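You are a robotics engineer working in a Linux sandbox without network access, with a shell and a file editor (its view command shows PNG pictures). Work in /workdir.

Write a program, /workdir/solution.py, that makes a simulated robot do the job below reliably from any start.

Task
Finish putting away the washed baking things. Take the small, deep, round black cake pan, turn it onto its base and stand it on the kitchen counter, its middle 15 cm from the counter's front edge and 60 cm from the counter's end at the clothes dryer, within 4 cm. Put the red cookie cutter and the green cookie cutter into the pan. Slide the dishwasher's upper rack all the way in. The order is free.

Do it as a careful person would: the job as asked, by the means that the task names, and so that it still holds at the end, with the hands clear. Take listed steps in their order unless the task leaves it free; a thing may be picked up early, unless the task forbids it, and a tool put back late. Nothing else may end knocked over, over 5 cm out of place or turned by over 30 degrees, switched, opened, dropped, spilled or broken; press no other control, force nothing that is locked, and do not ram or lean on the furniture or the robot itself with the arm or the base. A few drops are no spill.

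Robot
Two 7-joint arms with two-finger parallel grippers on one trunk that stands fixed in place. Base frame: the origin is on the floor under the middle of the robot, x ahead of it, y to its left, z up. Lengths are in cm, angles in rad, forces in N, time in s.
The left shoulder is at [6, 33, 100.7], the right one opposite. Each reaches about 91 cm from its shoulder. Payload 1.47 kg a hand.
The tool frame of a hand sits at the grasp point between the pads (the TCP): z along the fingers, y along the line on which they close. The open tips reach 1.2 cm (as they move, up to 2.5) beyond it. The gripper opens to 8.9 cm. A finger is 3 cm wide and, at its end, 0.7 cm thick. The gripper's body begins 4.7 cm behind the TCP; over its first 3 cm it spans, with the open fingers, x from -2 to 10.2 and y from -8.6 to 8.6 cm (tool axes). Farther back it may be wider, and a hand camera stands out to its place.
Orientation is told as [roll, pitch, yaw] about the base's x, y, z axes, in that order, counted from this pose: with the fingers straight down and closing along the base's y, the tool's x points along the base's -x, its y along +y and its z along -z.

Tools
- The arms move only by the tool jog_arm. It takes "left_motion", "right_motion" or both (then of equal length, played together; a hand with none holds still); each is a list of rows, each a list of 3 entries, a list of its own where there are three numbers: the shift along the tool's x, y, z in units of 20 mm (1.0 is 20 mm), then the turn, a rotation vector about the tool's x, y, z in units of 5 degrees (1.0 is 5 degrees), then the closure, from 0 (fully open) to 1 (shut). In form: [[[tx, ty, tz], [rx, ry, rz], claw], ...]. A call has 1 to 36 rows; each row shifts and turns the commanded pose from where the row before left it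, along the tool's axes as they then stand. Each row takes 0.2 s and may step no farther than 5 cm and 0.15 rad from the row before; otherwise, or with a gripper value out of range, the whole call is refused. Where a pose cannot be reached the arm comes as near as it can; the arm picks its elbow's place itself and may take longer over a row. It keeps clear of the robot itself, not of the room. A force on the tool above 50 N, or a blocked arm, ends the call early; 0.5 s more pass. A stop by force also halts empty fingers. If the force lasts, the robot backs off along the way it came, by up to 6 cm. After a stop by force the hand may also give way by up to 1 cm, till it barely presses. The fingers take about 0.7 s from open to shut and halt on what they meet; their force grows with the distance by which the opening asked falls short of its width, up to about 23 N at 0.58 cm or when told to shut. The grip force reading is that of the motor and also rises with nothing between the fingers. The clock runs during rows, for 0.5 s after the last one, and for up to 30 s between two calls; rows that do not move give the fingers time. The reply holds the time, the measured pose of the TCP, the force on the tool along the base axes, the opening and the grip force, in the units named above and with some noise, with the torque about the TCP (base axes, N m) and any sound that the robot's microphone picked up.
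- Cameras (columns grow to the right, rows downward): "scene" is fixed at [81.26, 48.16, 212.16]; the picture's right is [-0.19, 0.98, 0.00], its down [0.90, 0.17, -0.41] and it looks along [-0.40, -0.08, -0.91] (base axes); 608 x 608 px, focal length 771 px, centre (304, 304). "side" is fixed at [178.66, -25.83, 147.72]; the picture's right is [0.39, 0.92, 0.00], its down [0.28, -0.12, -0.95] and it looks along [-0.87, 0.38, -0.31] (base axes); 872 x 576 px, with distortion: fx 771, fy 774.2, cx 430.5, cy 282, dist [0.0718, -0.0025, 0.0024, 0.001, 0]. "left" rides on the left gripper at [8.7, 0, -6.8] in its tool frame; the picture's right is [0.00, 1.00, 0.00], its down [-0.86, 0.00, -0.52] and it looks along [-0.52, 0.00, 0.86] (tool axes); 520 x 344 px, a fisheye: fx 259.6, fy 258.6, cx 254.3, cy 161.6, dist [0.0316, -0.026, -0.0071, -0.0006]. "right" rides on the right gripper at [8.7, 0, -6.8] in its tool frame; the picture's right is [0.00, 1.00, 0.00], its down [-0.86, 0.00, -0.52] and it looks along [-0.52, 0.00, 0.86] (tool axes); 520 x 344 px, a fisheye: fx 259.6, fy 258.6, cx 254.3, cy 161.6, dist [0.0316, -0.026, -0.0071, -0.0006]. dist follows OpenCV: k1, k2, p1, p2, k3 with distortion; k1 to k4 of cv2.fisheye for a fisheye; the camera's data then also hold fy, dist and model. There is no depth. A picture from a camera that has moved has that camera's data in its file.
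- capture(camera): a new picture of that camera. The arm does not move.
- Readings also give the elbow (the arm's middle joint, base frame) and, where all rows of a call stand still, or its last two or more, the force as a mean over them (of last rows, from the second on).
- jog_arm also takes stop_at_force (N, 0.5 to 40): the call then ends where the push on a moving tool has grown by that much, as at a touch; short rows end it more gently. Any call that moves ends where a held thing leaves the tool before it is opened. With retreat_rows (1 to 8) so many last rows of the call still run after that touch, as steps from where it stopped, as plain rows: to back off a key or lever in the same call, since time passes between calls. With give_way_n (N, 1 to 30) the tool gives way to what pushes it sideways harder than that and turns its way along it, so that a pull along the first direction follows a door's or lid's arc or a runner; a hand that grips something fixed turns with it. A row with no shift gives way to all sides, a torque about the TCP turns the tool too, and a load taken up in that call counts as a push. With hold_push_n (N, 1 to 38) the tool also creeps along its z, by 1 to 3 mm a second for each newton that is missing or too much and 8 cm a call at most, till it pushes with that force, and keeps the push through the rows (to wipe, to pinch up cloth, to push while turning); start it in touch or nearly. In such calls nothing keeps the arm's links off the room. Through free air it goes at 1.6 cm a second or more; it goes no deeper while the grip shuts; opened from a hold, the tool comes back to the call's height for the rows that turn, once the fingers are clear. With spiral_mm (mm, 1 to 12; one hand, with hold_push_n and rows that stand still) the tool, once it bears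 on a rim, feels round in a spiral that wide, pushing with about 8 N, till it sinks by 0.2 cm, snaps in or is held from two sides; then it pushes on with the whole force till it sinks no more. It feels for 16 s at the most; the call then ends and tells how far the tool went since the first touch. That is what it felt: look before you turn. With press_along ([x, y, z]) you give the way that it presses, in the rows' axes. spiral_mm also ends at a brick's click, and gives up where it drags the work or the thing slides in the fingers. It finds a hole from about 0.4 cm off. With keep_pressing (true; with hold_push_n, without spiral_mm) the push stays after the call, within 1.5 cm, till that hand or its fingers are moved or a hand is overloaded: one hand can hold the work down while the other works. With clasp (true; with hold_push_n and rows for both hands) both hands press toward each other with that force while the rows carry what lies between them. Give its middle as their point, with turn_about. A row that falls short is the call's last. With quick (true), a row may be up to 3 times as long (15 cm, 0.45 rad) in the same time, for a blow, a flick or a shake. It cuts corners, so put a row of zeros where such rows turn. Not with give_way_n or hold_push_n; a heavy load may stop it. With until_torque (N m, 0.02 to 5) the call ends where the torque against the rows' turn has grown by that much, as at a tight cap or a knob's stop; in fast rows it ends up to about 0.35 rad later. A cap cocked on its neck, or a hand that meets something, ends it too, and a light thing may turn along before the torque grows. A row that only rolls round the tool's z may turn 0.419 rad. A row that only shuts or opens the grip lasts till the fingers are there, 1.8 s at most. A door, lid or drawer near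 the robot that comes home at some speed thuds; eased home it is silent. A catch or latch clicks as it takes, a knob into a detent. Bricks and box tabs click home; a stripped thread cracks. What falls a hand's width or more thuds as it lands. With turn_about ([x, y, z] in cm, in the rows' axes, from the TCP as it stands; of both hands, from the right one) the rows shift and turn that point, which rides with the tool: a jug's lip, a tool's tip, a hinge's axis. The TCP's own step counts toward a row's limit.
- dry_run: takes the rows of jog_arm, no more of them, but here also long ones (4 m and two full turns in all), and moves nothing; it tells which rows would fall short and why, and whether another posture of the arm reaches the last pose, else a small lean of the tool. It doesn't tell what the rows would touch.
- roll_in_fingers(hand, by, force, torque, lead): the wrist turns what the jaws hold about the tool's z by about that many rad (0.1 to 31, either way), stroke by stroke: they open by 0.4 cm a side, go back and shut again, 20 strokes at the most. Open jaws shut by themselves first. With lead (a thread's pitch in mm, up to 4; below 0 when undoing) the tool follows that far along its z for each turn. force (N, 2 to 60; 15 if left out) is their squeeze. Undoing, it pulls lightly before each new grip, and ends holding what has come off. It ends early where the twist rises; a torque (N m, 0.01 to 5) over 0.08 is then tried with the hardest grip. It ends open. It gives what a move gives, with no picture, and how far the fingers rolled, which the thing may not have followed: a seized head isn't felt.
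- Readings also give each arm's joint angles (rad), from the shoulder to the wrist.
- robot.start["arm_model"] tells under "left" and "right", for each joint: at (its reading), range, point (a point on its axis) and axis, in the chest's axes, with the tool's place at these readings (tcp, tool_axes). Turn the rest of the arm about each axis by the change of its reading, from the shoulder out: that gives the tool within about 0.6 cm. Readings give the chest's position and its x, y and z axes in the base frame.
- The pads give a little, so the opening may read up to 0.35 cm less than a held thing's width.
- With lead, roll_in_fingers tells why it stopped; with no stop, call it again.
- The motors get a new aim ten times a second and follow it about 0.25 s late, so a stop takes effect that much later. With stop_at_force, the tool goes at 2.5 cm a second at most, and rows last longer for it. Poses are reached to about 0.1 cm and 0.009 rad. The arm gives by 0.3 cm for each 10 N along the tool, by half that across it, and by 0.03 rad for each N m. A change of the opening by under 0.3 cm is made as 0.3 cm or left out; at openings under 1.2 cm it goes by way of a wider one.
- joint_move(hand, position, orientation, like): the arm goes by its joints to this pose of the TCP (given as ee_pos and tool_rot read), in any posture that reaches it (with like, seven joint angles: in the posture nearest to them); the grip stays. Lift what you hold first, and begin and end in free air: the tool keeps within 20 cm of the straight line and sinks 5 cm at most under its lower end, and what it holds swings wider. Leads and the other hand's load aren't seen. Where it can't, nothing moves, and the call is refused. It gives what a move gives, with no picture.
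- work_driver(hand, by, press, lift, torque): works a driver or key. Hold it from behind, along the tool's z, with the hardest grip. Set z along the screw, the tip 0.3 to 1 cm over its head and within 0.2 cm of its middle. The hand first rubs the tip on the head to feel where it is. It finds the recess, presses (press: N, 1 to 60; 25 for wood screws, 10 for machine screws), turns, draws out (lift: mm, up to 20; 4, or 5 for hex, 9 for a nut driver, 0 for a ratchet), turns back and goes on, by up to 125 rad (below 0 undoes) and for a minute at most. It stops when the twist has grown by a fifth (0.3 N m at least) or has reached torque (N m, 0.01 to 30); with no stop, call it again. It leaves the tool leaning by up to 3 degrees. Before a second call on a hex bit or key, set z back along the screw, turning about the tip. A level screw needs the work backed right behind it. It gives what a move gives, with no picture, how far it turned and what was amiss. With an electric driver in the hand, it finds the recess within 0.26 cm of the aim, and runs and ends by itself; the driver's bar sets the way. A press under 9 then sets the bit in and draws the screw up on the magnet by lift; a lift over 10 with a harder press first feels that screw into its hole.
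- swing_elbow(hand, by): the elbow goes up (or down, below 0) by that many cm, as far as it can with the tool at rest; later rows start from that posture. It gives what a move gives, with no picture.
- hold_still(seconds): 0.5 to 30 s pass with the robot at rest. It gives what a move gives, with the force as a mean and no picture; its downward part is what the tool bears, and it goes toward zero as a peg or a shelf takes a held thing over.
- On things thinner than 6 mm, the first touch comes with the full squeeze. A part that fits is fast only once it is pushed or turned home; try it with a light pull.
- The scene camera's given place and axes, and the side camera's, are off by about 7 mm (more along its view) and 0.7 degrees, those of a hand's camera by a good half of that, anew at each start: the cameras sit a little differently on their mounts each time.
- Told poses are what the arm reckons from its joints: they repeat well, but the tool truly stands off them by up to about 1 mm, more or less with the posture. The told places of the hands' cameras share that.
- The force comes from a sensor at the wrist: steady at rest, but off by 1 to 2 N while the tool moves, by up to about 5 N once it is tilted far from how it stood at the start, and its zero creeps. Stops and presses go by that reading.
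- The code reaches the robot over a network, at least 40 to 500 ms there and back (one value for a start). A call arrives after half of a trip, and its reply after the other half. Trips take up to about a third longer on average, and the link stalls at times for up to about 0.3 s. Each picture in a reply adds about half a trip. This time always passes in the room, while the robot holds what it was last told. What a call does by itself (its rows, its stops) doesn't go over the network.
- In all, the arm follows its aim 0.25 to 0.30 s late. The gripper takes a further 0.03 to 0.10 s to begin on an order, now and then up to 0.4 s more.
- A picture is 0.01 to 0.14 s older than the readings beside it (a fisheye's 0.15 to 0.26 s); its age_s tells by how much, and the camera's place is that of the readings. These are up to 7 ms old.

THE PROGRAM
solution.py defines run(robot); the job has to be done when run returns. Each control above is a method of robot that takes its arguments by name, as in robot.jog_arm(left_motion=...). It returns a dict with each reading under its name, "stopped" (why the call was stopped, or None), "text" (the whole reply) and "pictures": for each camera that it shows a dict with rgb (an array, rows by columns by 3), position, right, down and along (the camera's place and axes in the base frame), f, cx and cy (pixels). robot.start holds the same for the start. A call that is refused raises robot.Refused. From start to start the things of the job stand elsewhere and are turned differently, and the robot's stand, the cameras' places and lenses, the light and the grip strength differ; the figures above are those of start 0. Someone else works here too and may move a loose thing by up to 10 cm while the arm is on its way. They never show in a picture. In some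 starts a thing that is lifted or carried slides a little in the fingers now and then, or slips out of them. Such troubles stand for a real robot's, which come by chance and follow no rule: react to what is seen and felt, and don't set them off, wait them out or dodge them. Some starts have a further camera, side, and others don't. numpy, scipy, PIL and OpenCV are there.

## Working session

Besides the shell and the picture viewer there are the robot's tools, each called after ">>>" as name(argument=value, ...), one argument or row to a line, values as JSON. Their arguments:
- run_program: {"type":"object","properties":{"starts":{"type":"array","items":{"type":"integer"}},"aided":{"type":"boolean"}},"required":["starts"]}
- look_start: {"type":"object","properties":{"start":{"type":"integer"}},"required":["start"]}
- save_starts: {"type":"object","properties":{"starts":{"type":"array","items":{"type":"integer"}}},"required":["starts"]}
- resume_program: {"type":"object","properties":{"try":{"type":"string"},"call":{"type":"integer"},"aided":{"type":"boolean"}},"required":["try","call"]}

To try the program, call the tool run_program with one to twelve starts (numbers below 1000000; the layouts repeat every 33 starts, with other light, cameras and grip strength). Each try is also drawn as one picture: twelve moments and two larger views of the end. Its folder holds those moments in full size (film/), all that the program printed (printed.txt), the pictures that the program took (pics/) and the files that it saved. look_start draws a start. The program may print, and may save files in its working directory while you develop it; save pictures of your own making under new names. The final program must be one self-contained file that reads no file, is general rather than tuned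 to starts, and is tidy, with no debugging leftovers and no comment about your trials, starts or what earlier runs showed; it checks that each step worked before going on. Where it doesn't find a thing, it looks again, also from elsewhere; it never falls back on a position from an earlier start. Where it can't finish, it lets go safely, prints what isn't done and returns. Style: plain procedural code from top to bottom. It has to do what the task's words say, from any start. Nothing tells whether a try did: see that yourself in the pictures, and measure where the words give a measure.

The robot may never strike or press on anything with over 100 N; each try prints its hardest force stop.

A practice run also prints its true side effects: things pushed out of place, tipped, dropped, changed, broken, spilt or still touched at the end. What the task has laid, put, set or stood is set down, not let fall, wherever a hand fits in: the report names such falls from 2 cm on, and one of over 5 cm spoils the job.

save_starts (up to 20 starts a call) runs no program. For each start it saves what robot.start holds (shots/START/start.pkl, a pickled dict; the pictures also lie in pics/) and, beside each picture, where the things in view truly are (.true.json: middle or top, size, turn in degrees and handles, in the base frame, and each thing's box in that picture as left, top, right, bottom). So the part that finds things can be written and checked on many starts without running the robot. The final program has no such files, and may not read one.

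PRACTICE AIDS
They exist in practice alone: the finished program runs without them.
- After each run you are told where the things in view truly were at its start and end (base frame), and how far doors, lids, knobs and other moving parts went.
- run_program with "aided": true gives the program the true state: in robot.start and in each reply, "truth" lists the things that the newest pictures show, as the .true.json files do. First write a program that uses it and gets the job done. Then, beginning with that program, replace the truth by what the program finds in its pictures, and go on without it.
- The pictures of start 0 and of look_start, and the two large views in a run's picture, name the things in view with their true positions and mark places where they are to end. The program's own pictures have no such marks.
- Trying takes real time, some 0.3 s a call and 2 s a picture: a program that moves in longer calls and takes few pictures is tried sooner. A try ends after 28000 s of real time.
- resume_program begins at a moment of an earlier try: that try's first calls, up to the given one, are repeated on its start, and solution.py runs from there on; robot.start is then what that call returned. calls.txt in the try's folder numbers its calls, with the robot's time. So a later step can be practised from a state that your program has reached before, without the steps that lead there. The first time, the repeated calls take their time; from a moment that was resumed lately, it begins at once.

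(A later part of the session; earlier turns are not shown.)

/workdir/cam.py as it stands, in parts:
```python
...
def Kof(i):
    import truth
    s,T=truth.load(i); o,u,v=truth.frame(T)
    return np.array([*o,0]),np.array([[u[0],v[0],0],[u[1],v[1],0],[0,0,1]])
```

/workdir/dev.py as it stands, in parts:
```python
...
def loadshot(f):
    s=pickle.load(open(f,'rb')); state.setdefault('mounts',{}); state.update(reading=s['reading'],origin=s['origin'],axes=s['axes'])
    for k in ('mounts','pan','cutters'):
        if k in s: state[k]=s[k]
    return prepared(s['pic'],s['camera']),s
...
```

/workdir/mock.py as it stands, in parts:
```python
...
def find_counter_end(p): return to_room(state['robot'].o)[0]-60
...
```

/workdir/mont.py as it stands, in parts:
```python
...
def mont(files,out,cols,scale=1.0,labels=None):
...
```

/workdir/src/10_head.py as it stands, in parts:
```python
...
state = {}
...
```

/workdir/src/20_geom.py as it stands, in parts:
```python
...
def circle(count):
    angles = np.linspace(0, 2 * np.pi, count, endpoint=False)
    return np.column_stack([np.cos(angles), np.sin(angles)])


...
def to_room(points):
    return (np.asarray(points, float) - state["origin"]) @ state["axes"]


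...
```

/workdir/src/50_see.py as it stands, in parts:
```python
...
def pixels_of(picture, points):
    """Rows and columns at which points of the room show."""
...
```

```bash
cd /workdir && cat src/60_task.py src/90_debug.py build.py truth.py dev.py
```

```text
# ---------------------------------------------------------------- looking round

def look_down_on(target, distance, purpose, wish=lambda axes: 0.0):
    """Takes a hand's camera to this distance from the target and gives its picture. The wish adds to a view's cost."""
    options = []
    for yaw in range(0, 360, 30):
        for lean in (17, 0, 34, -17, 51):
            axes = upright(yaw, lean)
            place = target - axes @ (distance * SIGHT + CAMERA)
            options.append((((lean - 17) / 14) ** 2 + wish(axes), [(place, axes)], None))
    hand, _ = go_to_best(options, CUTTER_GAP, room_boxes() + pan_boxes(), purpose)
    return look(hand)


def wide_along_counter(axes):
    return 8 * axes[1, 1] ** 2


def aslant_across_rack(axes):
    return 25 * abs(0.55 - (axes @ SIGHT)[0])


def find_room():
    """Sets the room's frame by the counter's front edge and by its end at the dryer."""
    headings, distances = np.arange(-180, 180, 0.75), np.arange(20, 90, 0.5)
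    pictures = [prepared(state["robot"].start["pictures"][camera], camera) for camera in ("scene", *HANDS)]
    edge = find_front_edge(pictures, headings, distances)
    if edge is None:
        for hand in HANDS:
            glide(hand, [(tool_pose(hand)[0] + 10 * Z, tool_pose(hand)[1] @ turn(Z, 30))])
        edge = find_front_edge([look(camera) for camera in ("scene", *HANDS)], headings, distances)
    if edge is None:
        raise Trouble("the counter's front edge is not to be seen")
    move_room(turn(Z, edge[0]) @ Y * edge[1], edge[0])
    debug('room')

    for along in (-35, -55, -15, -75):
        picture = look_down_on(on_counter([along, 0]), 46, "a view of the counter's end", wide_along_counter)
        end = find_counter_end(picture)
        debug('end', end)
        if end is not None:
            move_room([end + GOAL_FROM_END, 0], 0)
            state["end_found"] = True
            break
    else:
        raise Trouble("the counter's end is not to be seen")
    debug('room')
    for hand in HANDS:
        choose_rest(hand)

    pictures = [picture, look_down_on(on_counter([22, 2]), 40, "a view of the counter", wide_along_counter)]
    edge = find_front_edge(pictures, np.arange(-3, 3, 0.2), np.arange(-4, 4, 0.2))
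    if edge is not None:
        move_room([0, edge[1]], edge[0])
        end = find_counter_end(picture)
        move_room([0 if end is None else end + GOAL_FROM_END, 0], 0)
    debug('room')
    note_cutters(prepared(state["robot"].start["pictures"]["scene"], "scene"))
    note_cutters(pictures[1])


def note_cutters(picture):
    """Notes the cutters that show in the picture. Gives their colours."""
    seen = {colour: spot_cutter(picture, colour) for colour in COLOURS}
    state["cutters"].update({colour: xy for colour, xy in seen.items() if xy is not None})
    return [colour for colour, xy in seen.items() if xy is not None]


def find_cutter(colour):
    """Looks for a cutter with the scene camera, then from over several parts of the counter."""
    for hand in HANDS:
        park(hand)
    if colour in note_cutters(look("scene")):
        return
    for xy in ((5, 12), (25, 6), (10, 22), (-12, 5)):
        if colour in note_cutters(look_down_on(on_counter(xy), 36, "a view of the counter", wide_along_counter)):
            return
    raise Trouble(f"the {colour} cutter is not to be seen")


def pan_in_rack(pictures):
    spots = grid(np.arange(RACK_SIDES[0] + 3, RACK_SIDES[1] - 2, 1.5), np.arange(-22, -3, 1.5), RACK_FLOOR + PAN_RIM)
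    pan, score = search_pan(pictures, spots.reshape(-1, 3), np.column_stack([circle(18), np.zeros(18)]))
    debug('pan in rack', pan[0].round(2), pan[1].round(2), round(score, 2))
    return pan if score > 0.6 else None


def pan_on_counter(picture):
    spots = grid(np.arange(-14, 30, 0.8), np.arange(2, 32, 0.8), COUNTER_Z + PAN_DEPTH / 2)
    pan, score = search_pan([picture], spots.reshape(-1, 3), Z[None])
    debug('pan on counter', pan[0].round(2), round(score, 2))
    return pan if score > 0.45 else None


def find_pan():
    """Looks for the pan in the rack and on the counter."""
    for hand in HANDS:
        park(hand)
    scene = look("scene")
    note_cutters(scene)
    guess = pan_in_rack([scene])
    middle = np.array([np.mean(RACK_SIDES), RACK_OUT / 2, RACK_FLOOR + PAN_RIM])
    picture = look_down_on(guess[0] if guess else middle, 40, "a view of the rack", aslant_across_rack)
    state["pan"] = pan_in_rack([picture]) or guess
    if state["pan"] is None:
        check_counter(GOAL)
    if state["pan"] is None:
        raise Trouble("the pan is not to be seen")


def check_counter(xy):
    """Looks down on this part of the counter and notes the pan and the cutters."""
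    picture = look_down_on(on_counter(xy), 32, "a view of the counter")
    state["pan"] = pan_on_counter(picture)
    seen = note_cutters(picture)
    for colour in set(state["cutters"]) - set(seen):
        if np.linalg.norm(state["cutters"][colour] - xy) < PAN_RIM:
            del state["cutters"][colour]


# ---------------------------------------------------------------- holding and letting go

def finger_points(opening):
    """Points along the fingers' outer edges and along the lower edge of the gripper's body, in the tool's frame."""
    back = np.linspace(0, 6, 11)
    wide = opening / 2 + np.interp(back, [0, 3, 4.4, 6], [0.7, 1.0, 1.6, 2.6])
    edges = [np.column_stack([np.full(11, x), side * wide, tip_length(opening) - back])
             for x in (-1.4, 0, 1.4) for side in (-1, 1)]
    return np.concatenate(edges + [grid([-2.2], np.linspace(-5, 5, 11), -4.7)[0]])


def finger_room(pose, opening, colour=None):
    """The fingers' least distance from the pan's wall and from what else is on the counter, but for this cutter."""
    points = pose[0] + finger_points(opening) @ pose[1].T
    room = min(box_distance(points, box).min() for box in FURNITURE[1:] + cutter_boxes(colour))
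    if colour and is_standing():
        off_wall = np.linalg.norm(points[:, :2] - state["pan"][0][:2], axis=1) - (PAN_RIM + PAN_BASE) / 2
        room = min(room, np.hypot(off_wall, np.maximum(0, points[:, 2] - COUNTER_Z - PAN_DEPTH)).min() - 0.3)
    return room


def holds(hand):
    return state["opening"][hand] == 0 and gap(hand) > 0.15


def withdraw(hand):
    """Backs an open hand away from what it was at."""
    place, axes = tool_pose(hand)
    back = place - 4 * axes[:, 2]
    glide(hand, [(back, axes), (back + 6 * Z, axes)], 1.5)


def let_go():
    """After a failed step: sets down what the working hand holds, and backs it away."""
    if state["working"] is None:
        return
    hand, safe = state["working"]
    state["working"] = None
    if holds(hand):
        jog(hand, rows_through(hand, [safe], 0, 1.5))
        touch(hand, shifted(tool_pose(hand), -14 * Z), 4)
    if state["opening"][hand] == 0:
        grip(hand, min(gap(hand) + 1.5, FULL_GAP))
    withdraw(hand)


def free_spot(near, radius, keep_off):
    """The nearest place on the open counter where a thing of this radius is well clear of the boxes."""
    spots = grid(np.arange(-12, 28.0), np.arange(radius + 4, 26), COUNTER_Z + 0.5).reshape(-1, 3)
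    room = np.min([box_distance(spots, box) for box in FURNITURE[1:] + keep_off], 0) - radius
    return spots[np.argmin(np.linalg.norm(spots[:, :2] - near, axis=1) + 5 * np.maximum(0, 4.5 - room)), :2]


# ---------------------------------------------------------------- the pan

def is_standing():
    return state["pan"] is not None and state["pan"][0][2] > COUNTER_Z


def is_at_goal():
    return is_standing() and np.linalg.norm(state["pan"][0][:2] - GOAL) < 2.5


def is_in_pan(colour):
    return (is_standing() and colour in state["cutters"]
            and np.linalg.norm(state["cutters"][colour] - state["pan"][0][:2]) < PAN_BASE - 1.5)


def in_the_way():
    """The cutters that lie where the pan is to stand."""
    return [colour for colour, xy in state["cutters"].items()
            if np.linalg.norm(xy - GOAL) < PAN_RIM + CUTTER_REACH + 1.2 and not is_in_pan(colour)]


def carried(pose, pan, target, spin=0.0):
    """The tool's pose that brings the pan, held at this pose, level to the target, spun by so many degrees."""
    centre, axis = pan
    level = turn(Z, spin) @ Rotation.align_vectors([Z], [axis])[0].as_matrix()
    return target + level @ (pose[0] - centre), level @ pose[1]


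def rim_grip(pan, radial, slant, side):
    """The pose that pinches the pan's wall in this direction, slanted within the wall's plane."""
    centre, axis = pan
    radial = frame(axis, radial)[:, 0]
    wall = unit((PAN_BASE - PAN_RIM) * radial - PAN_DEPTH * axis)
    axes = frame(wall, side * np.cross(radial, axis)) @ turn(Y, side * slant)
    rim = centre + axis * PAN_DEPTH / 2 + radial * (PAN_RIM - 0.1)
    corner = 1.3 * np.cos(np.radians(slant)) + 1.4 * abs(np.sin(np.radians(slant)))
    return rim + wall * (3.1 - corner) - 1.2 * axes[:, 2], axes


def pan_way(pan, grasp, spin, xy):
    """Poses from the grasp on: lifted, level above the counter's height, over the place xy and on it."""
    centre, goal = pan[0], on_counter(xy, PAN_DEPTH / 2)
    if centre[2] > COUNTER_Z:
        lift, level = 3, centre + 3 * Z
    else:
        lift, level = RACK_TOP + PAN_RIM + 1 - centre[2], np.array([centre[0] - 22, min(centre[1], -12), goal[2] + 5])
    return [shifted(grasp, lift * Z), carried(grasp, pan, level),
            carried(grasp, pan, goal + 3 * Z, spin), carried(grasp, pan, goal, spin)]


def stand_pan():
    """Pinches the pan's wall, turns the pan onto its base and stands it at the goal."""
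    pan = state["pan"]
    on_edge = pan[1][2] < 0.5
    options = []
    for clock in range(-30, 46, 15) if on_edge else range(0, 360, 30):
        radial = turn(pan[1], clock) @ (Z if on_edge else X)
        for slant in (0, -15, 15, -30, 30, -45):
            for side in (-1, 1):
                grasp = rim_grip(pan, radial, slant, side)
                cost = (slant / 25) ** 2 + on_edge * (clock / 50) ** 2 + 3 * max(0, 1 - finger_room(grasp, RIM_GAP))
                options += [(cost + abs(spin) / 100, [shifted(grasp, -9 * grasp[1][:, 2]), grasp, *pan_way(pan, grasp, spin, GOAL)],
                             (radial, slant, side, spin)) for spin in (0, -30, 30)]
    hand, (radial, slant, side, spin) = go_to_best(options, RIM_GAP, room_boxes(), "the pan")

    picture = look(hand)
    seen, score = fit_pan([picture], pan, [1.5, 1.5, 0.7 * on_edge], 0.06 * on_edge)
    debug('pan close', seen[0].round(2), seen[1].round(3), round(score, 2))
    if score < 0.45 or np.linalg.norm(seen[0] - pan[0]) > 3.5:
        state["pan"] = None
        raise Trouble("the pan is not where it was")
    pan = seen
    grasp = rim_grip(pan, radial, slant, side)
    way = pan_way(pan, grasp, spin, GOAL)
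    state.update(pan=None, working=(hand, grasp))
    glide(hand, [shifted(grasp, -5 * grasp[1][:, 2])])
    if touch(hand, grasp, 4) and np.linalg.norm(tool_pose(hand)[0] - grasp[0]) > 1.0:
        raise Trouble("the fingers met something on their way over the pan's wall")
    grip(hand, 0)
    if not 0.15 < gap(hand) < 1.2:
        raise Trouble("the fingers did not close on the pan's wall")
    glide(hand, way[:1], 1.2)
    debug_shot(hand)
    state["working"] = hand, way[0]
    glide(hand, way[1:2], 2)

    note_cutters(look("scene"))
    xy = free_spot(GOAL, PAN_RIM, cutter_boxes()) if in_the_way() else GOAL
    over, down = pan_way(pan, grasp, spin, xy)[2:]
    state["working"] = hand, over
    glide(hand, [over], 2)
    debug_shot(hand)
    if not touch(hand, shifted(down, -1.5 * Z), 4, 0.3):
        raise Trouble("the pan did not meet the counter")
    debug('set down', (tool_pose(hand)[0] - down[0]).round(2))
    grip(hand, 2.4)
    withdraw(hand)
    state.update(pan=(on_counter(xy, PAN_DEPTH / 2), Z), working=None)
    check_counter(xy)


# ---------------------------------------------------------------- the cutters

def cutter_pose(axes, lean, xy, height):
    """The pose with these axes that has a cutter, taken at this lean, at xy with its lowest corner at this height."""
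    level = upright(0, lean).T
    up, tip = level[:, 2], tip_length(CUTTER_WIDTH)
    grasped = np.array([-1.0 * np.clip(up[0] / 0.4, -1, 1), 0, tip])
    foot = grasped - up * (grasped[0] * up[0] + 1.35 * abs(up[0]) + 0.2)
    place = on_counter(xy, height) - axes @ foot
    return place + Z * CUTTER_WIDTH / 2 * abs((axes @ level[:, 0])[2]), axes


def grasp_options(colour, yaws, leans):
    """Ways to take a cutter between the fingers, as (cost, pose, yaw, lean)."""
    options = []
    for yaw in yaws:
        for lean in leans:
            pose = cutter_pose(upright(yaw, lean), lean, state["cutters"][colour], 0)
            room = finger_room(pose, CUTTER_GAP, colour)
            if room > 0.1:
                options.append(((lean / 18) ** 2 + 2 * max(0, 1.8 - room), pose, yaw, lean))
    return options


def close_on_cutter(hand, pose):
    """Lowers the open fingers round a cutter and shuts them, rising as their tips swing down."""
    half_shut = CUTTER_GAP - 1.4
    low = shifted(pose, (tip_length(CUTTER_WIDTH) - tip_length(half_shut)) * pose[1][:, 2])
    if touch(hand, low, 4) and tool_pose(hand)[0][2] > low[0][2] + 0.4:
        raise Trouble("a finger came down on something")
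    grip(hand, half_shut)
    glide(hand, [pose], 0.5)
    grip(hand, 0)
    if not CUTTER_WIDTH - 1 < gap(hand) < 2 * CUTTER_REACH + 0.4:
        raise Trouble("the fingers did not close on the cutter")


def take_cutter(colour, toward):
    """Grips a cutter so that it can be carried toward this place. Gives the hand and the grip's yaw and lean."""
    xy = state["cutters"][colour]
    options = []
    for cost, pose, yaw, lean in grasp_options(colour, range(0, 360, 15), (0, -15, 15, -30, 30, -42, 42)):
        for spin in (0, -40, 40):
            there = cutter_pose(upright(yaw + spin, lean), lean, toward, 6)
            options.append((cost + abs(spin) / 200, [shifted(pose, -9 * pose[1][:, 2]), pose, shifted(pose, 5 * Z), there], (yaw, lean)))
    boxes = room_boxes() + pan_boxes()
    hand, (yaw, lean) = go_to_best(options, CUTTER_GAP, boxes, f"the {colour} cutter")
    if colour not in note_cutters(look(hand)):
        del state["cutters"][colour]
    if colour not in state["cutters"] or np.linalg.norm(state["cutters"][colour] - xy) > 2:
        raise Trouble(f"the {colour} cutter is not where it was")

    pose = cutter_pose(upright(yaw, lean), lean, state["cutters"][colour], 0)
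    state["working"] = hand, shifted(pose, Z)
    glide(hand, [shifted(pose, 2 * Z)])
    close_on_cutter(hand, pose)

    # A grip from corner to corner may twist out, so the fingers try other directions.
    tried = [yaw]
    while gap(hand) > CUTTER_WIDTH + 0.6 and len(tried) < 4:
        options = []
        for cost, turned, new_yaw, _ in grasp_options(colour, tried[0] + np.arange(-67.5, 68, 7.5), [lean]):
            news = min(abs((new_yaw - old + 45) % 90 - 45) for old in tried)
            if news > 14:
                poses = [shifted(pose, 2 * Z), shifted(turned, 2 * Z), turned, shifted(turned, 5 * Z)]
                options.append((cost - news / 6 + abs(new_yaw - yaw) / 100, poses, new_yaw))
        ways = plan([hand], options, CUTTER_GAP, boxes, from_here=True)
        if not ways:
            break
        (*above, pose, _), yaw = ways[0][3:]
        tried.append(yaw)
        grip(hand, CUTTER_GAP)
        glide(hand, above, 2)
        close_on_cutter(hand, pose)
    debug('grip', colour, tried, gap(hand))
    return hand, yaw, lean


def spots_in_pan(colour):
    """Places on the pan's floor for a cutter: across from the other one if that is there."""
    centre = state["pan"][0][:2]
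    taken = [state["cutters"][name] for name in COLOURS if name != colour and is_in_pan(name)]
    ways = circle(12)
    if taken:
        ways = np.array([(turn(Z, angle) @ unit([*(centre - taken[0]), 1e-6]))[:2] for angle in (0, -12, 12)])
    return centre + 3.5 * ways


def move_cutter(colour, spots):
    """Takes a cutter and sets it down on whichever of these spots suits the arm best."""
    hand, yaw, lean = take_cutter(colour, np.mean(spots, 0))
    start = state["cutters"].pop(colour)
    height = PAN_DEPTH + 0.9 if is_standing() else 3.2
    lifted, opening = shifted(tool_pose(hand), height * Z), min(gap(hand) + 1.0, FULL_GAP)
    options = []
    for xy in spots:
        for spin in range(-165, 166, 15):
            for tilt in {0, min(abs(lean), 12), min(abs(lean), 24)}:
                axes = upright(yaw + spin, lean - tilt * np.sign(lean))
                over, down = cutter_pose(axes, lean, xy, height), cutter_pose(axes, lean, xy, 0.3)
                room = min(finger_room(shifted(down, rise * Z), opening, colour) for rise in (0, 2))
                options.append((abs(spin) / 90 + (tilt / 15) ** 2 + 8 * max(0, 1 - room), [lifted, over, down], xy))
    ways = plan([hand], sorted(options, key=lambda option: option[0])[:200], opening, room_boxes(), from_here=True)
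    if not ways:
        state["cutters"][colour] = start
        raise Trouble(f"the {hand} arm has no clear way with the {colour} cutter")
    (_, over, down), xy = ways[0][3:]
    debug('drop', round(ways[0][0], 2), xy.round(1), down[1][:, 2].round(2), down[1][:, 1].round(2))
    glide(hand, [lifted, over], 2)
    state["working"] = hand, over
    debug_shot(hand)
    touch(hand, shifted(down, -1.0 * Z), 3)
    debug('set down', (tool_pose(hand)[0] - down[0]).round(2))
    if not holds(hand) or tool_pose(hand)[0][2] > down[0][2] + CUTTER_HEIGHT + 0.6:
        raise Trouble(f"the {colour} cutter did not come down where it should")
    glide(hand, [shifted(tool_pose(hand), 0.15 * Z)], 0.5)
    grip(hand, opening)
    glide(hand, [shifted(over, 3 * Z)], 1.5)
    state["working"] = None
    state["cutters"][colour] = xy


def clear_goal(colour):
    goal_box = (GOAL[0], GOAL[0], GOAL[1], GOAL[1], COUNTER_Z, COUNTER_Z + PAN_DEPTH, PAN_RIM)
    spot = free_spot(state["cutters"][colour], CUTTER_REACH, [goal_box] + pan_boxes() + cutter_boxes(colour))
    move_cutter(colour, [spot])
    if colour not in note_cutters(look_down_on(on_counter(spot), 32, "a view of the counter")):
        del state["cutters"][colour]


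def fill_pan(colour):
    move_cutter(colour, spots_in_pan(colour))
    check_counter(state["pan"][0][:2])


# ---------------------------------------------------------------- the rack

def push_rack():
    """Pushes the rack's top wire with the shut finger tips until the rack is home."""
    options = []
    for along in np.linspace(RACK_SIDES[0] + 10, RACK_SIDES[1] - 10, 5):
        for yaw in (0, -20, 20):
            for roll in (0, -30, 30):
                axes = frame(turn(Z, yaw) @ turn(X, -10) @ Y, -Z) @ turn(Z, roll)
                start, home = ((np.array([along, y, RACK_TOP]) - tip_length(0) * axes[:, 2], axes) for y in (RACK_OUT - 4, RACK_SHUT))
                options.append((abs(yaw) / 15 + abs(roll) / 30 + abs(along - np.mean(RACK_SIDES)) / 20, [start, home], (start, home)))
    hand, (start, home) = go_to_best(options, 0, FURNITURE + pan_boxes(), "the rack")
    debug_shot(hand)
    for d in (8, 14, 22, 30, 36, 38, 39, 40, 41, 42, 43):
        if touch(hand, shifted(start, d * Y), 25, 0.5): break
    debug_shot(hand)
    glide(hand, [shifted(home, -18 * Y)])
    debug_shot(hand)
    state["rack_shut"] = True


# ---------------------------------------------------------------- the job

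def not_done():
    parts = [] if is_at_goal() else ["the pan does not stand at its place"]
    parts += [f"the {colour} cutter is not in the pan" for colour in COLOURS if not is_in_pan(colour)]
    return parts + ([] if state["rack_shut"] else ["the upper rack is not in"])


def next_step():
    unseen = [colour for colour in COLOURS if colour not in state["cutters"]]
    loose = [colour for colour in COLOURS if not is_in_pan(colour)]
    if state["pan"] is None:
        find_pan()
    elif unseen:
        find_cutter(unseen[0])
    elif not is_at_goal() and in_the_way():
        clear_goal(in_the_way()[0])
    elif not is_at_goal():
        stand_pan()
    elif loose:
        fill_pan(min(loose, key=lambda colour: np.linalg.norm(state["cutters"][colour] - GOAL)))
    else:
        push_rack()


def run(robot):
    arms = {hand: {key: np.array(value, float) for key, value in robot.start["arm_model"][hand].items()} for hand in HANDS}
    state.update(robot=robot, reading=robot.start, arms=arms, origin=np.zeros(3), axes=np.eye(3), mounts={},
                 opening=dict.fromkeys(HANDS, FULL_GAP), end_found=False, rack_shut=False, pan=None, cutters={}, working=None)
    state["rest"] = {hand: joints(hand) for hand in HANDS}
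    try:
        find_room()
        failures = 0
        while not_done() and failures < 6:
            try:
                next_step()
            except Trouble as trouble:
                print("Trouble:", trouble)
                failures += 1
                let_go()
        for hand in HANDS:
            park(hand)
    except Trouble as trouble:
        print("Trouble:", trouble)
    print("Not done: " + "; ".join(not_done()) if not_done() else "Done.")


import pickle, time
_t0 = time.process_time()


def debug(*a):
    r = state["reading"]
    extra = ''
    if a[0] in ('jog', 'swing'):
        h = a[1]
        extra = f"t={r['clock']} p={tool_pose(h)[0].round(2)} F={np.round(np.array(r[h+'_wrist_force'])@state['axes'],1)} M={np.round(np.array(r[h+'_moment'])@state['axes'],2)} w={r[h+'_grip_width']} g={r[h+'_grasp_force']} stop={(r['stopped'] or '')[:70]} " + ' | '.join(l for l in r['text'].split('\n') if not any(l.startswith(k) for k in ('clock', 'left_', 'right_', 'chest', 'left joints', 'right joints', 'truth')))[:200]
    if a[0] == 'room':
        extra = f"origin {state['origin'].round(2)} heading {np.degrees(np.arctan2(state['axes'][1, 0], state['axes'][0, 0])):.2f} robot {to_room([0, 0, 0]).round(2)} mounts { {k: v.round(2).tolist() for k, v in state['mounts'].items()} }"
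    if a[0] == 'plan':
        extra = f"cpu={time.process_time() - _t0:.0f}"
    print(*a, extra)


def debug_save(r, camera):
    state['n'] = state.get('n', 0) + 1
    truth = [(t['name'][:5], to_room(t['centre']).round(1).tolist(), t['tilt'], t['yaw']) for t in r.get('truth', []) if t['name'] in ('cake pan', 'cookie mold')]
    print('shot', state['n'], camera, truth)
    pickle.dump(dict(pic=r['pictures'][camera], camera=camera, truth=r.get('truth'), reading={k: v for k, v in state['reading'].items() if k != 'pictures'},
                     origin=state['origin'], axes=state['axes'], mounts=dict(state['mounts']), pan=state['pan'], cutters=dict(state['cutters'])), open(f"shot_{state['n']:03d}.pkl", 'wb'))


def look(camera):
    r = state["robot"].capture(camera=camera)
    debug_save(r, camera)
    return prepared(r["pictures"][camera], camera)


def debug_shot(camera):
    debug_save(state["robot"].capture(camera=camera), camera)
import sys,re,glob
parts=[open(f).read() for f in sorted(glob.glob('/workdir/src/[1-8]*.py'))]
s=''.join(parts)
if len(sys.argv)>1 and sys.argv[1]=='final':
    s=''.join(l for l in s.splitlines(True) if not re.match(r"\s*(debug\(|debug_shot\(|state\['dbg|state\.setdefault\('dbg)",l))
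    assert 'debug' not in s and 'dbg' not in s
else: s+=open('/workdir/src/90_debug.py').read()
open('/workdir/solution.py','w').write(s)
import pickle,json,glob,os,numpy as np
def load(i):
    s=pickle.load(open(f'/workdir/shots/{i}/start.pkl','rb'))
    T={}
    for f in glob.glob(f'/workdir/shots/{i}/pics/*.true.json'):
        for t in json.load(open(f))['things']:
            T[(t['name'],tuple(t.get('centre',t.get('top'))))]=t
    return s,list(T.values())
def frame(T):
    "origin: goal; u along the counter away from dryer, v into the counter"
    r=[t for t in T if t['name']=='upper dishwasher rack'][0]
    v=-np.array(r['axis'][:2]); v/=np.linalg.norm(v); u=np.array([v[1],-v[0]])
    c=np.array(r['centre'][:2])
    o=c-38.6*u+2.8*v   # on the edge, in front of goal
    return o,u,v
def starts(): return sorted(int(d) for d in os.listdir('/workdir/shots'))
if __name__=='__main__':
  allt={}
  for i in starts():
    s,T=load(i); o,u,v=frame(T)
    K=lambda p:(np.round([(np.array(p[:2])-o)@u,(np.array(p[:2])-o)@v],1).tolist())
    print(i,len(s['pictures']),'ang',round(np.degrees(np.arctan2(v[1],v[0]))),'o',o.round(1),'robot',K([0,0]),'pan',[K(t['centre']) for t in T if t['name']=='cake pan'],'cut',[K(t['centre']) for t in T if t['name']=='cookie mold'],'L',K(s['left_ee_pos']),'R',K(s['right_ee_pos']),[t['now'] for t in T if 'rack' in t['name']], 'cam',K(s['pictures']['scene']['position']),s['pictures']['scene']['position'][2])
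    for t in T:
        if t['name'] not in('cookie mold',): allt.setdefault(t['name'],[]).append((K(t.get('centre',t.get('top'))),t.get('centre',t.get('top'))[2],t.get('size')))
  for k,l in allt.items(): print(k,len(l),l[0],np.ptp([a[0] for a in l],axis=0))
from cam import loadpic,Kof,drawbox; from mont import mont; import truth,cam,pickle,glob,sys,time
exec(''.join(open(f).read() for f in sorted(glob.glob('/workdir/src/[1-8]*.py'))))
def debug(*a): pass
def debug_shot(*a): pass
def setup(i,base=False):
    s,T=truth.load(i); o,K=Kof(i)
    state.update(reading=dict(s),origin=o,axes=K,arms={h:{k:np.array(v,float) for k,v in s['arm_model'][h].items()} for h in HANDS},mounts={},pan=None,cutters={},opening={h:8.9 for h in HANDS},end_found=True,rack_shut=False,working=None)
    state['rest']={h:joints(h) for h in HANDS}
    if base: state.update(origin=np.zeros(3),axes=np.eye(3))
    return s,T,o,K
def loadshot(f):
    s=pickle.load(open(f,'rb')); state.setdefault('mounts',{}); state.update(reading=s['reading'],origin=s['origin'],axes=s['axes'])
    for k in ('mounts','pan','cutters'):
        if k in s: state[k]=s[k]
    return prepared(s['pic'],s['camera']),s
def drawpan(pic,pan,im=None,col=(0,255,0),sc=2,gain=1.5):
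    if im is None: im=cv2.resize(cv2.convertScaleAbs(pic['rgb'][:,:,::-1],alpha=gain),None,fx=sc,fy=sc,interpolation=cv2.INTER_CUBIC)
    e,_,sh=pan_edges(pic,np.array([pan[0]]),np.array([pan[1]]))
    for r,c in e[0][sh[0]]:
        if abs(r)<2000 and abs(c)<2000: cv2.circle(im,(int((c+.5)*sc),int((r+.5)*sc)),1,col,-1)
    return im
PAN0=(np.array([46.4,-13.05,73.3]),unit([-.996,0,.087]))
```

```bash
cd /workdir && ls start0/pics runs runs/008_start1 && cat cam.py shots.py mont.py && python3 truth.py | head -12
```

```text
runs:
003_start7
004_start1
005_start0
006_start0
007_start9
008_start1
008_start4
008_start7

runs/008_start1:
calls.txt
film
film.png
pics
printed.txt
shot_001.pkl
shot_002.pkl
shot_003.pkl
shot_004.pkl
shot_005.pkl
shot_006.pkl
shot_007.pkl
shot_008.pkl
shot_009.pkl
shot_010.pkl
shot_011.pkl
shot_012.pkl
solution.py

start0/pics:
000_left.json
000_left.png
000_right.json
000_right.png
000_scene.json
000_scene.png
000_side.json
000_side.png
import json,cv2,numpy as np
def loadpic(f):
    p=json.load(open(f.replace('.png','.json')))
    p={k:(np.array(v) if isinstance(v,list) else v) for k,v in p.items()}
    p['rgb']=cv2.imread(f)[:,:,::-1].copy(); return p
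def project(pic,P):
    c=(np.asarray(P,float)-pic['position'])@np.array([pic['right'],pic['down'],pic['along']]).T
    x,y,z=c[...,0],c[...,1],c[...,2]
    m=pic.get('model')
    if m=='fisheye':
        r=np.hypot(x,y)+1e-9; t=np.arctan2(r,z); k=pic['dist']; tt=np.minimum(t,1.4)**2
        s=t*(1+tt*(k[0]+tt*(k[1]+tt*(k[2]+tt*k[3]))))/r; x,y=x*s,y*s
    else:
        z=np.maximum(z,1e-3); x,y=x/z,y/z
        if m:
            k1,k2,p1,p2,k3=pic['dist']; r=np.minimum(x*x+y*y,2); s=1+r*(k1+r*(k2+r*k3))
            x,y=x*s+2*p1*x*y+p2*(r+2*x*x),y*s+p1*(r+2*y*y)+2*p2*x*y
    return np.stack([pic['cx']+pic['f']*x,pic['cy']+pic.get('fy',pic['f'])*y],-1)
def drawbox(im,pic,o,K,b,col,s=1):
    u0,u1,v0,v1,z0,z1=b
    C=np.array([[u,v,z] for u in(u0,u1) for v in(v0,v1) for z in(z0,z1)],float)
    for i in range(8):
        for j in range(i):
            if bin(i^j).count('1')==1:
                P=o+np.linspace(C[i],C[j],30)@K.T
                ok=(P-pic['position'])@pic['along']>2
                if ok.sum()>1: cv2.polylines(im,[((project(pic,P[ok])+.5)*s-.5).clip(-5000,5000).round().astype(np.int32)],False,col,1,cv2.LINE_AA)
def Kof(i):
    import truth
    s,T=truth.load(i); o,u,v=truth.frame(T)
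    return np.array([*o,0]),np.array([[u[0],v[0],0],[u[1],v[1],0],[0,0,1]])
import sys,glob,pickle,numpy as np,cv2
from mont import mont
def show(run,idx=None,cols=3,scale=1.2,out='v/a.png',gain=1.0):
    ims=[];lab=[]
    for f in sorted(glob.glob(f'runs/{run}*/shot_*.pkl')):
        n=int(f[-7:-4])
        if idx and n not in idx: continue
        s=pickle.load(open(f,'rb')); im=s['pic']['rgb'][:,:,::-1]
        if im.shape[0]>400: im=cv2.resize(im,None,fx=344/im.shape[0],fy=344/im.shape[0],interpolation=cv2.INTER_AREA)
        ims.append(cv2.convertScaleAbs(im,alpha=gain)); lab.append(f'{f[5:-13]} {n} {s["camera"]}')
    mont(ims,out,cols,scale,lab)
if __name__=='__main__': show(sys.argv[1],[int(a) for a in sys.argv[2:]],gain=1.3)
import sys,cv2,numpy as np
def mont(files,out,cols,scale=1.0,labels=None):
    ims=[]
    for k,f in enumerate(files):
        im=cv2.imread(f) if isinstance(f,str) else f
        if im is None: continue
        im=cv2.resize(im,None,fx=scale,fy=scale,interpolation=cv2.INTER_AREA if scale<1 else cv2.INTER_CUBIC)
        cv2.putText(im,str(labels[k]) if labels else (f[-28:] if isinstance(f,str) else str(k)),(3,14),0,0.45,(0,255,255),1)
        ims.append(im)
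    h=max(i.shape[0] for i in ims); w=max(i.shape[1] for i in ims)
    rows=(len(ims)+cols-1)//cols
    M=np.zeros((rows*h,cols*w,3),np.uint8)
    for k,im in enumerate(ims):
        M[(k//cols)*h:(k//cols)*h+im.shape[0],(k%cols)*w:(k%cols)*w+im.shape[1]]=im
    cv2.imwrite(out,M)
if __name__=='__main__':
    mont(sys.argv[4:],sys.argv[1],int(sys.argv[2]),float(sys.argv[3]))
0 4 ang 90 o [17. 54.] robot [-17.0, -54.0] pan [[46.4, -13.0]] cut [[13.0, 2.7], [25.6, 9.0]] L [16.9, -3.5] R [14.9, -51.7] [36.0] cam [64.3, -5.8] 212.16
1 4 ang 45 o [43.1 26.3] robot [-11.9, -49.0] pan [[46.6, -13.1]] cut [[18.1, 17.8], [8.4, 22.7]] L [-3.5, -10.8] R [22.7, -30.7] [36.0] cam [0.5, -4.6] 178.79
2 4 ang 45 o [50.2 26.3] robot [-16.9, -54.1] pan [[46.4, -13.1]] cut [[8.5, 18.4], [22.0, 8.0]] L [-4.4, -17.0] R [17.3, -34.9] [36.0] cam [0.5, -6.4] 179.28
3 4 ang 45 o [46.7 29.8] robot [-12.0, -54.1] pan [[46.4, -13.1]] cut [[13.9, 3.6], [14.3, 17.8]] L [-5.1, -15.5] R [21.9, -34.3] [36.0] cam [-0.0, 9.7] 176.98
4 4 ang 45 o [46.7 22.7] robot [-17.0, -49.0] pan [[46.4, -13.1]] cut [[16.5, 13.3], [21.4, 21.2]] L [-6.8, -11.2] R [19.9, -35.7] [36.0] cam [-6.7, -7.1] 178.06
5 4 ang 45 o [46.7 22.7] robot [-17.0, -49.0] pan [[46.4, -13.1]] cut [[24.0, 11.9], [13.0, 16.0]] L [-3.2, -12.4] R [20.2, -36.8] [36.0] cam [-0.7, 4.0] 178.95
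6 4 ang 45 o [46.7 29.8] robot [-12.0, -54.1] pan [[46.4, -13.1]] cut [[9.5, 15.1], [22.8, 3.1]] L [-5.0, -15.5] R [23.0, -36.4] [36.0] cam [10.9, -3.4] 181.31
7 4 ang 0 o [ 54. -17.] robot [-17.0, -54.0] pan [[46.4, -13.0]] cut [[10.6, 7.4], [36.2, 2.4]] L [-12.6, -15.0] R [54.1, -35.3] [36.0] cam [-15.5, -7.4] 184.39
8 4 ang 45 o [43.1 26.3] robot [-11.9, -49.0] pan [[46.5, -13.0]] cut [[12.2, 24.1], [8.2, 2.7]] L [-0.1, -4.3] R [22.9, -31.0] [36.0] cam [-16.1, 0.7] 210.82
9 4 ang 45 o [46.7 29.8] robot [-12.0, -54.1] pan [[46.4, -13.1]] cut [[16.3, 12.0], [8.8, 10.6]] L [-4.3, -15.7] R [23.4, -37.0] [36.0] cam [-6.8, -8.6] 179.25
10 4 ang 45 o [46.7 29.8] robot [-12.0, -54.1] pan [[46.4, -13.1]] cut [[14.0, 12.6], [36.3, 3.9]] L [-1.4, -16.4] R [23.4, -37.3] [36.0] cam [0.3, -8.0] 180.83
11 4 ang 45 o [46.7 22.7] robot [-17.0, -49.0] pan [[46.4, -13.1]] cut [[12.7, 11.6], [16.8, 3.4]] L [-0.2, -13.7] R [19.7, -35.3] [36.0] cam [-4.4, 0.6] 178.74
```

View /workdir/start0/pics/000_scene.png

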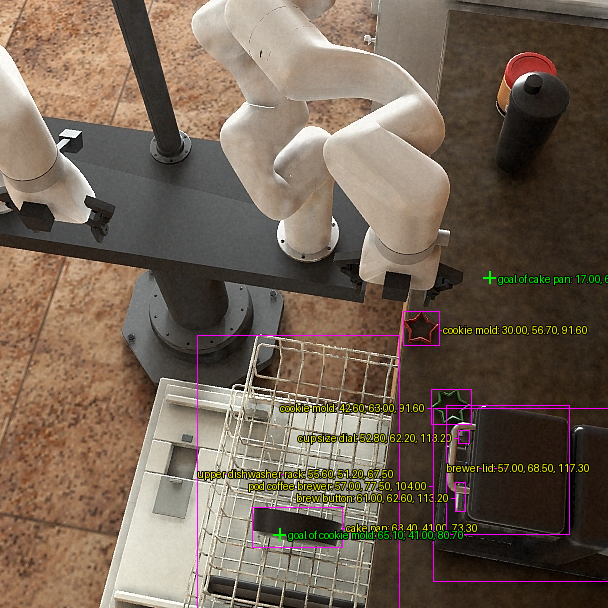

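View /workdir/start0/pics/000_side.png

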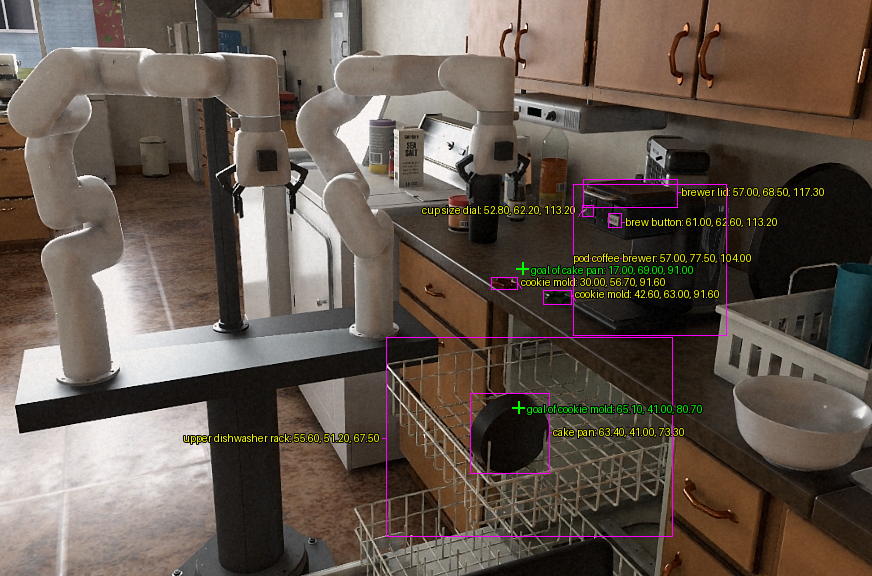

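```bash
cd /workdir && cat > t_end.py <<'EOF'
from dev import *
ims=[]
for i in (1,4,7):
    pic,s=loadshot(f'runs/008_start{i}/shot_001.pkl')
    o,K=Kof(i); state.update(origin=o,axes=K)
    print(i,'cam',to_room(pic['position']).round(1), find_counter_end(pic))
    seen,steps=state['dbg']; xs=np.arange(-130,20,.25)
    print([(float(x),round(float(v),2)) for x,v in zip(xs,seen) if -68<=x<=-50 and (x*2)%1==0])
    sc=3
    im=cv2.resize(cv2.convertScaleAbs(pic['rgb'][:,:,::-1],alpha=1.3),None,fx=sc,fy=sc,interpolation=cv2.INTER_CUBIC)
    for u,col in ((-60,(0,255,0)),(-56,(0,0,255))):
        for v in np.arange(0,40,2.):
            r,c=pixels_of(pic,np.array([u,v,91.]))
            cv2.circle(im,(int((c+.5)*sc),int((r+.5)*sc)),2,col,-1)
    for u in np.arange(-60,0,2.):
            r,c=pixels_of(pic,np.array([u,0,91.]))
            cv2.circle(im,(int((c+.5)*sc),int((r+.5)*sc)),2,(255,0,0),-1)
    ims.append(im)
mont(ims,'v/a.png',2,0.62)
EOF
python3 t_end.py
```

```text
1 cam [-4.710e+01 -1.000e-01  1.373e+02] -63.75
[(-68.0, 5.16), (-67.5, 5.15), (-67.0, 5.15), (-66.5, 5.15), (-66.0, 5.15), (-65.5, 5.14), (-65.0, 5.14), (-64.5, 5.11), (-64.0, 4.91), (-63.5, 4.56), (-63.0, 4.43), (-62.5, 4.35), (-62.0, 4.33), (-61.5, 4.27), (-61.0, 4.23), (-60.5, 4.18), (-60.0, 4.18), (-59.5, 4.19), (-59.0, 4.06), (-58.5, 3.96), (-58.0, 3.96), (-57.5, 3.95), (-57.0, 3.93), (-56.5, 3.96), (-56.0, 3.92), (-55.5, 3.92), (-55.0, 3.94), (-54.5, 3.96), (-54.0, 3.94), (-53.5, 3.93), (-53.0, 3.95), (-52.5, 3.95), (-52.0, 3.96), (-51.5, 3.98), (-51.0, 3.99), (-50.5, 3.95), (-50.0, 3.92)]
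4 cam [-51.9  -0.4 137.1] -63.75
[(-68.0, 4.86), (-67.5, 5.18), (-67.0, 5.1), (-66.5, 5.11), (-66.0, 5.11), (-65.5, 5.11), (-65.0, 5.1), (-64.5, 5.1), (-64.0, 5.04), (-63.5, 4.7), (-63.0, 4.35), (-62.5, 4.32), (-62.0, 4.33), (-61.5, 4.35), (-61.0, 4.35), (-60.5, 4.34), (-60.0, 4.34), (-59.5, 4.35), (-59.0, 4.15), (-58.5, 3.95), (-58.0, 3.95), (-57.5, 3.93), (-57.0, 3.93), (-56.5, 3.92), (-56.0, 3.91), (-55.5, 3.89), (-55.0, 3.91), (-54.5, 3.9), (-54.0, 3.93), (-53.5, 3.88), (-53.0, 3.91), (-52.5, 3.94), (-52.0, 3.93), (-51.5, 3.93), (-51.0, 3.96), (-50.5, 3.91), (-50.0, 3.87)]
7 cam [-51.8  -0.2 136.7] -64.0
[(-68.0, 5.45), (-67.5, 5.3), (-67.0, 5.3), (-66.5, 5.3), (-66.0, 5.3), (-65.5, 5.3), (-65.0, 5.29), (-64.5, 5.26), (-64.0, 4.93), (-63.5, 4.6), (-63.0, 4.49), (-62.5, 4.46), (-62.0, 4.43), (-61.5, 4.43), (-61.0, 4.36), (-60.5, 4.32), (-60.0, 4.29), (-59.5, 4.15), (-59.0, 3.97), (-58.5, 3.97), (-58.0, 3.98), (-57.5, 3.99), (-57.0, 3.97), (-56.5, 3.99), (-56.0, 4.0), (-55.5, 4.02), (-55.0, 4.01), (-54.5, 4.04), (-54.0, 4.03), (-53.5, 4.03), (-53.0, 4.06), (-52.5, 4.08), (-52.0, 4.06), (-51.5, 4.07), (-51.0, 4.09), (-50.5, 4.05), (-50.0, 4.02)]
```

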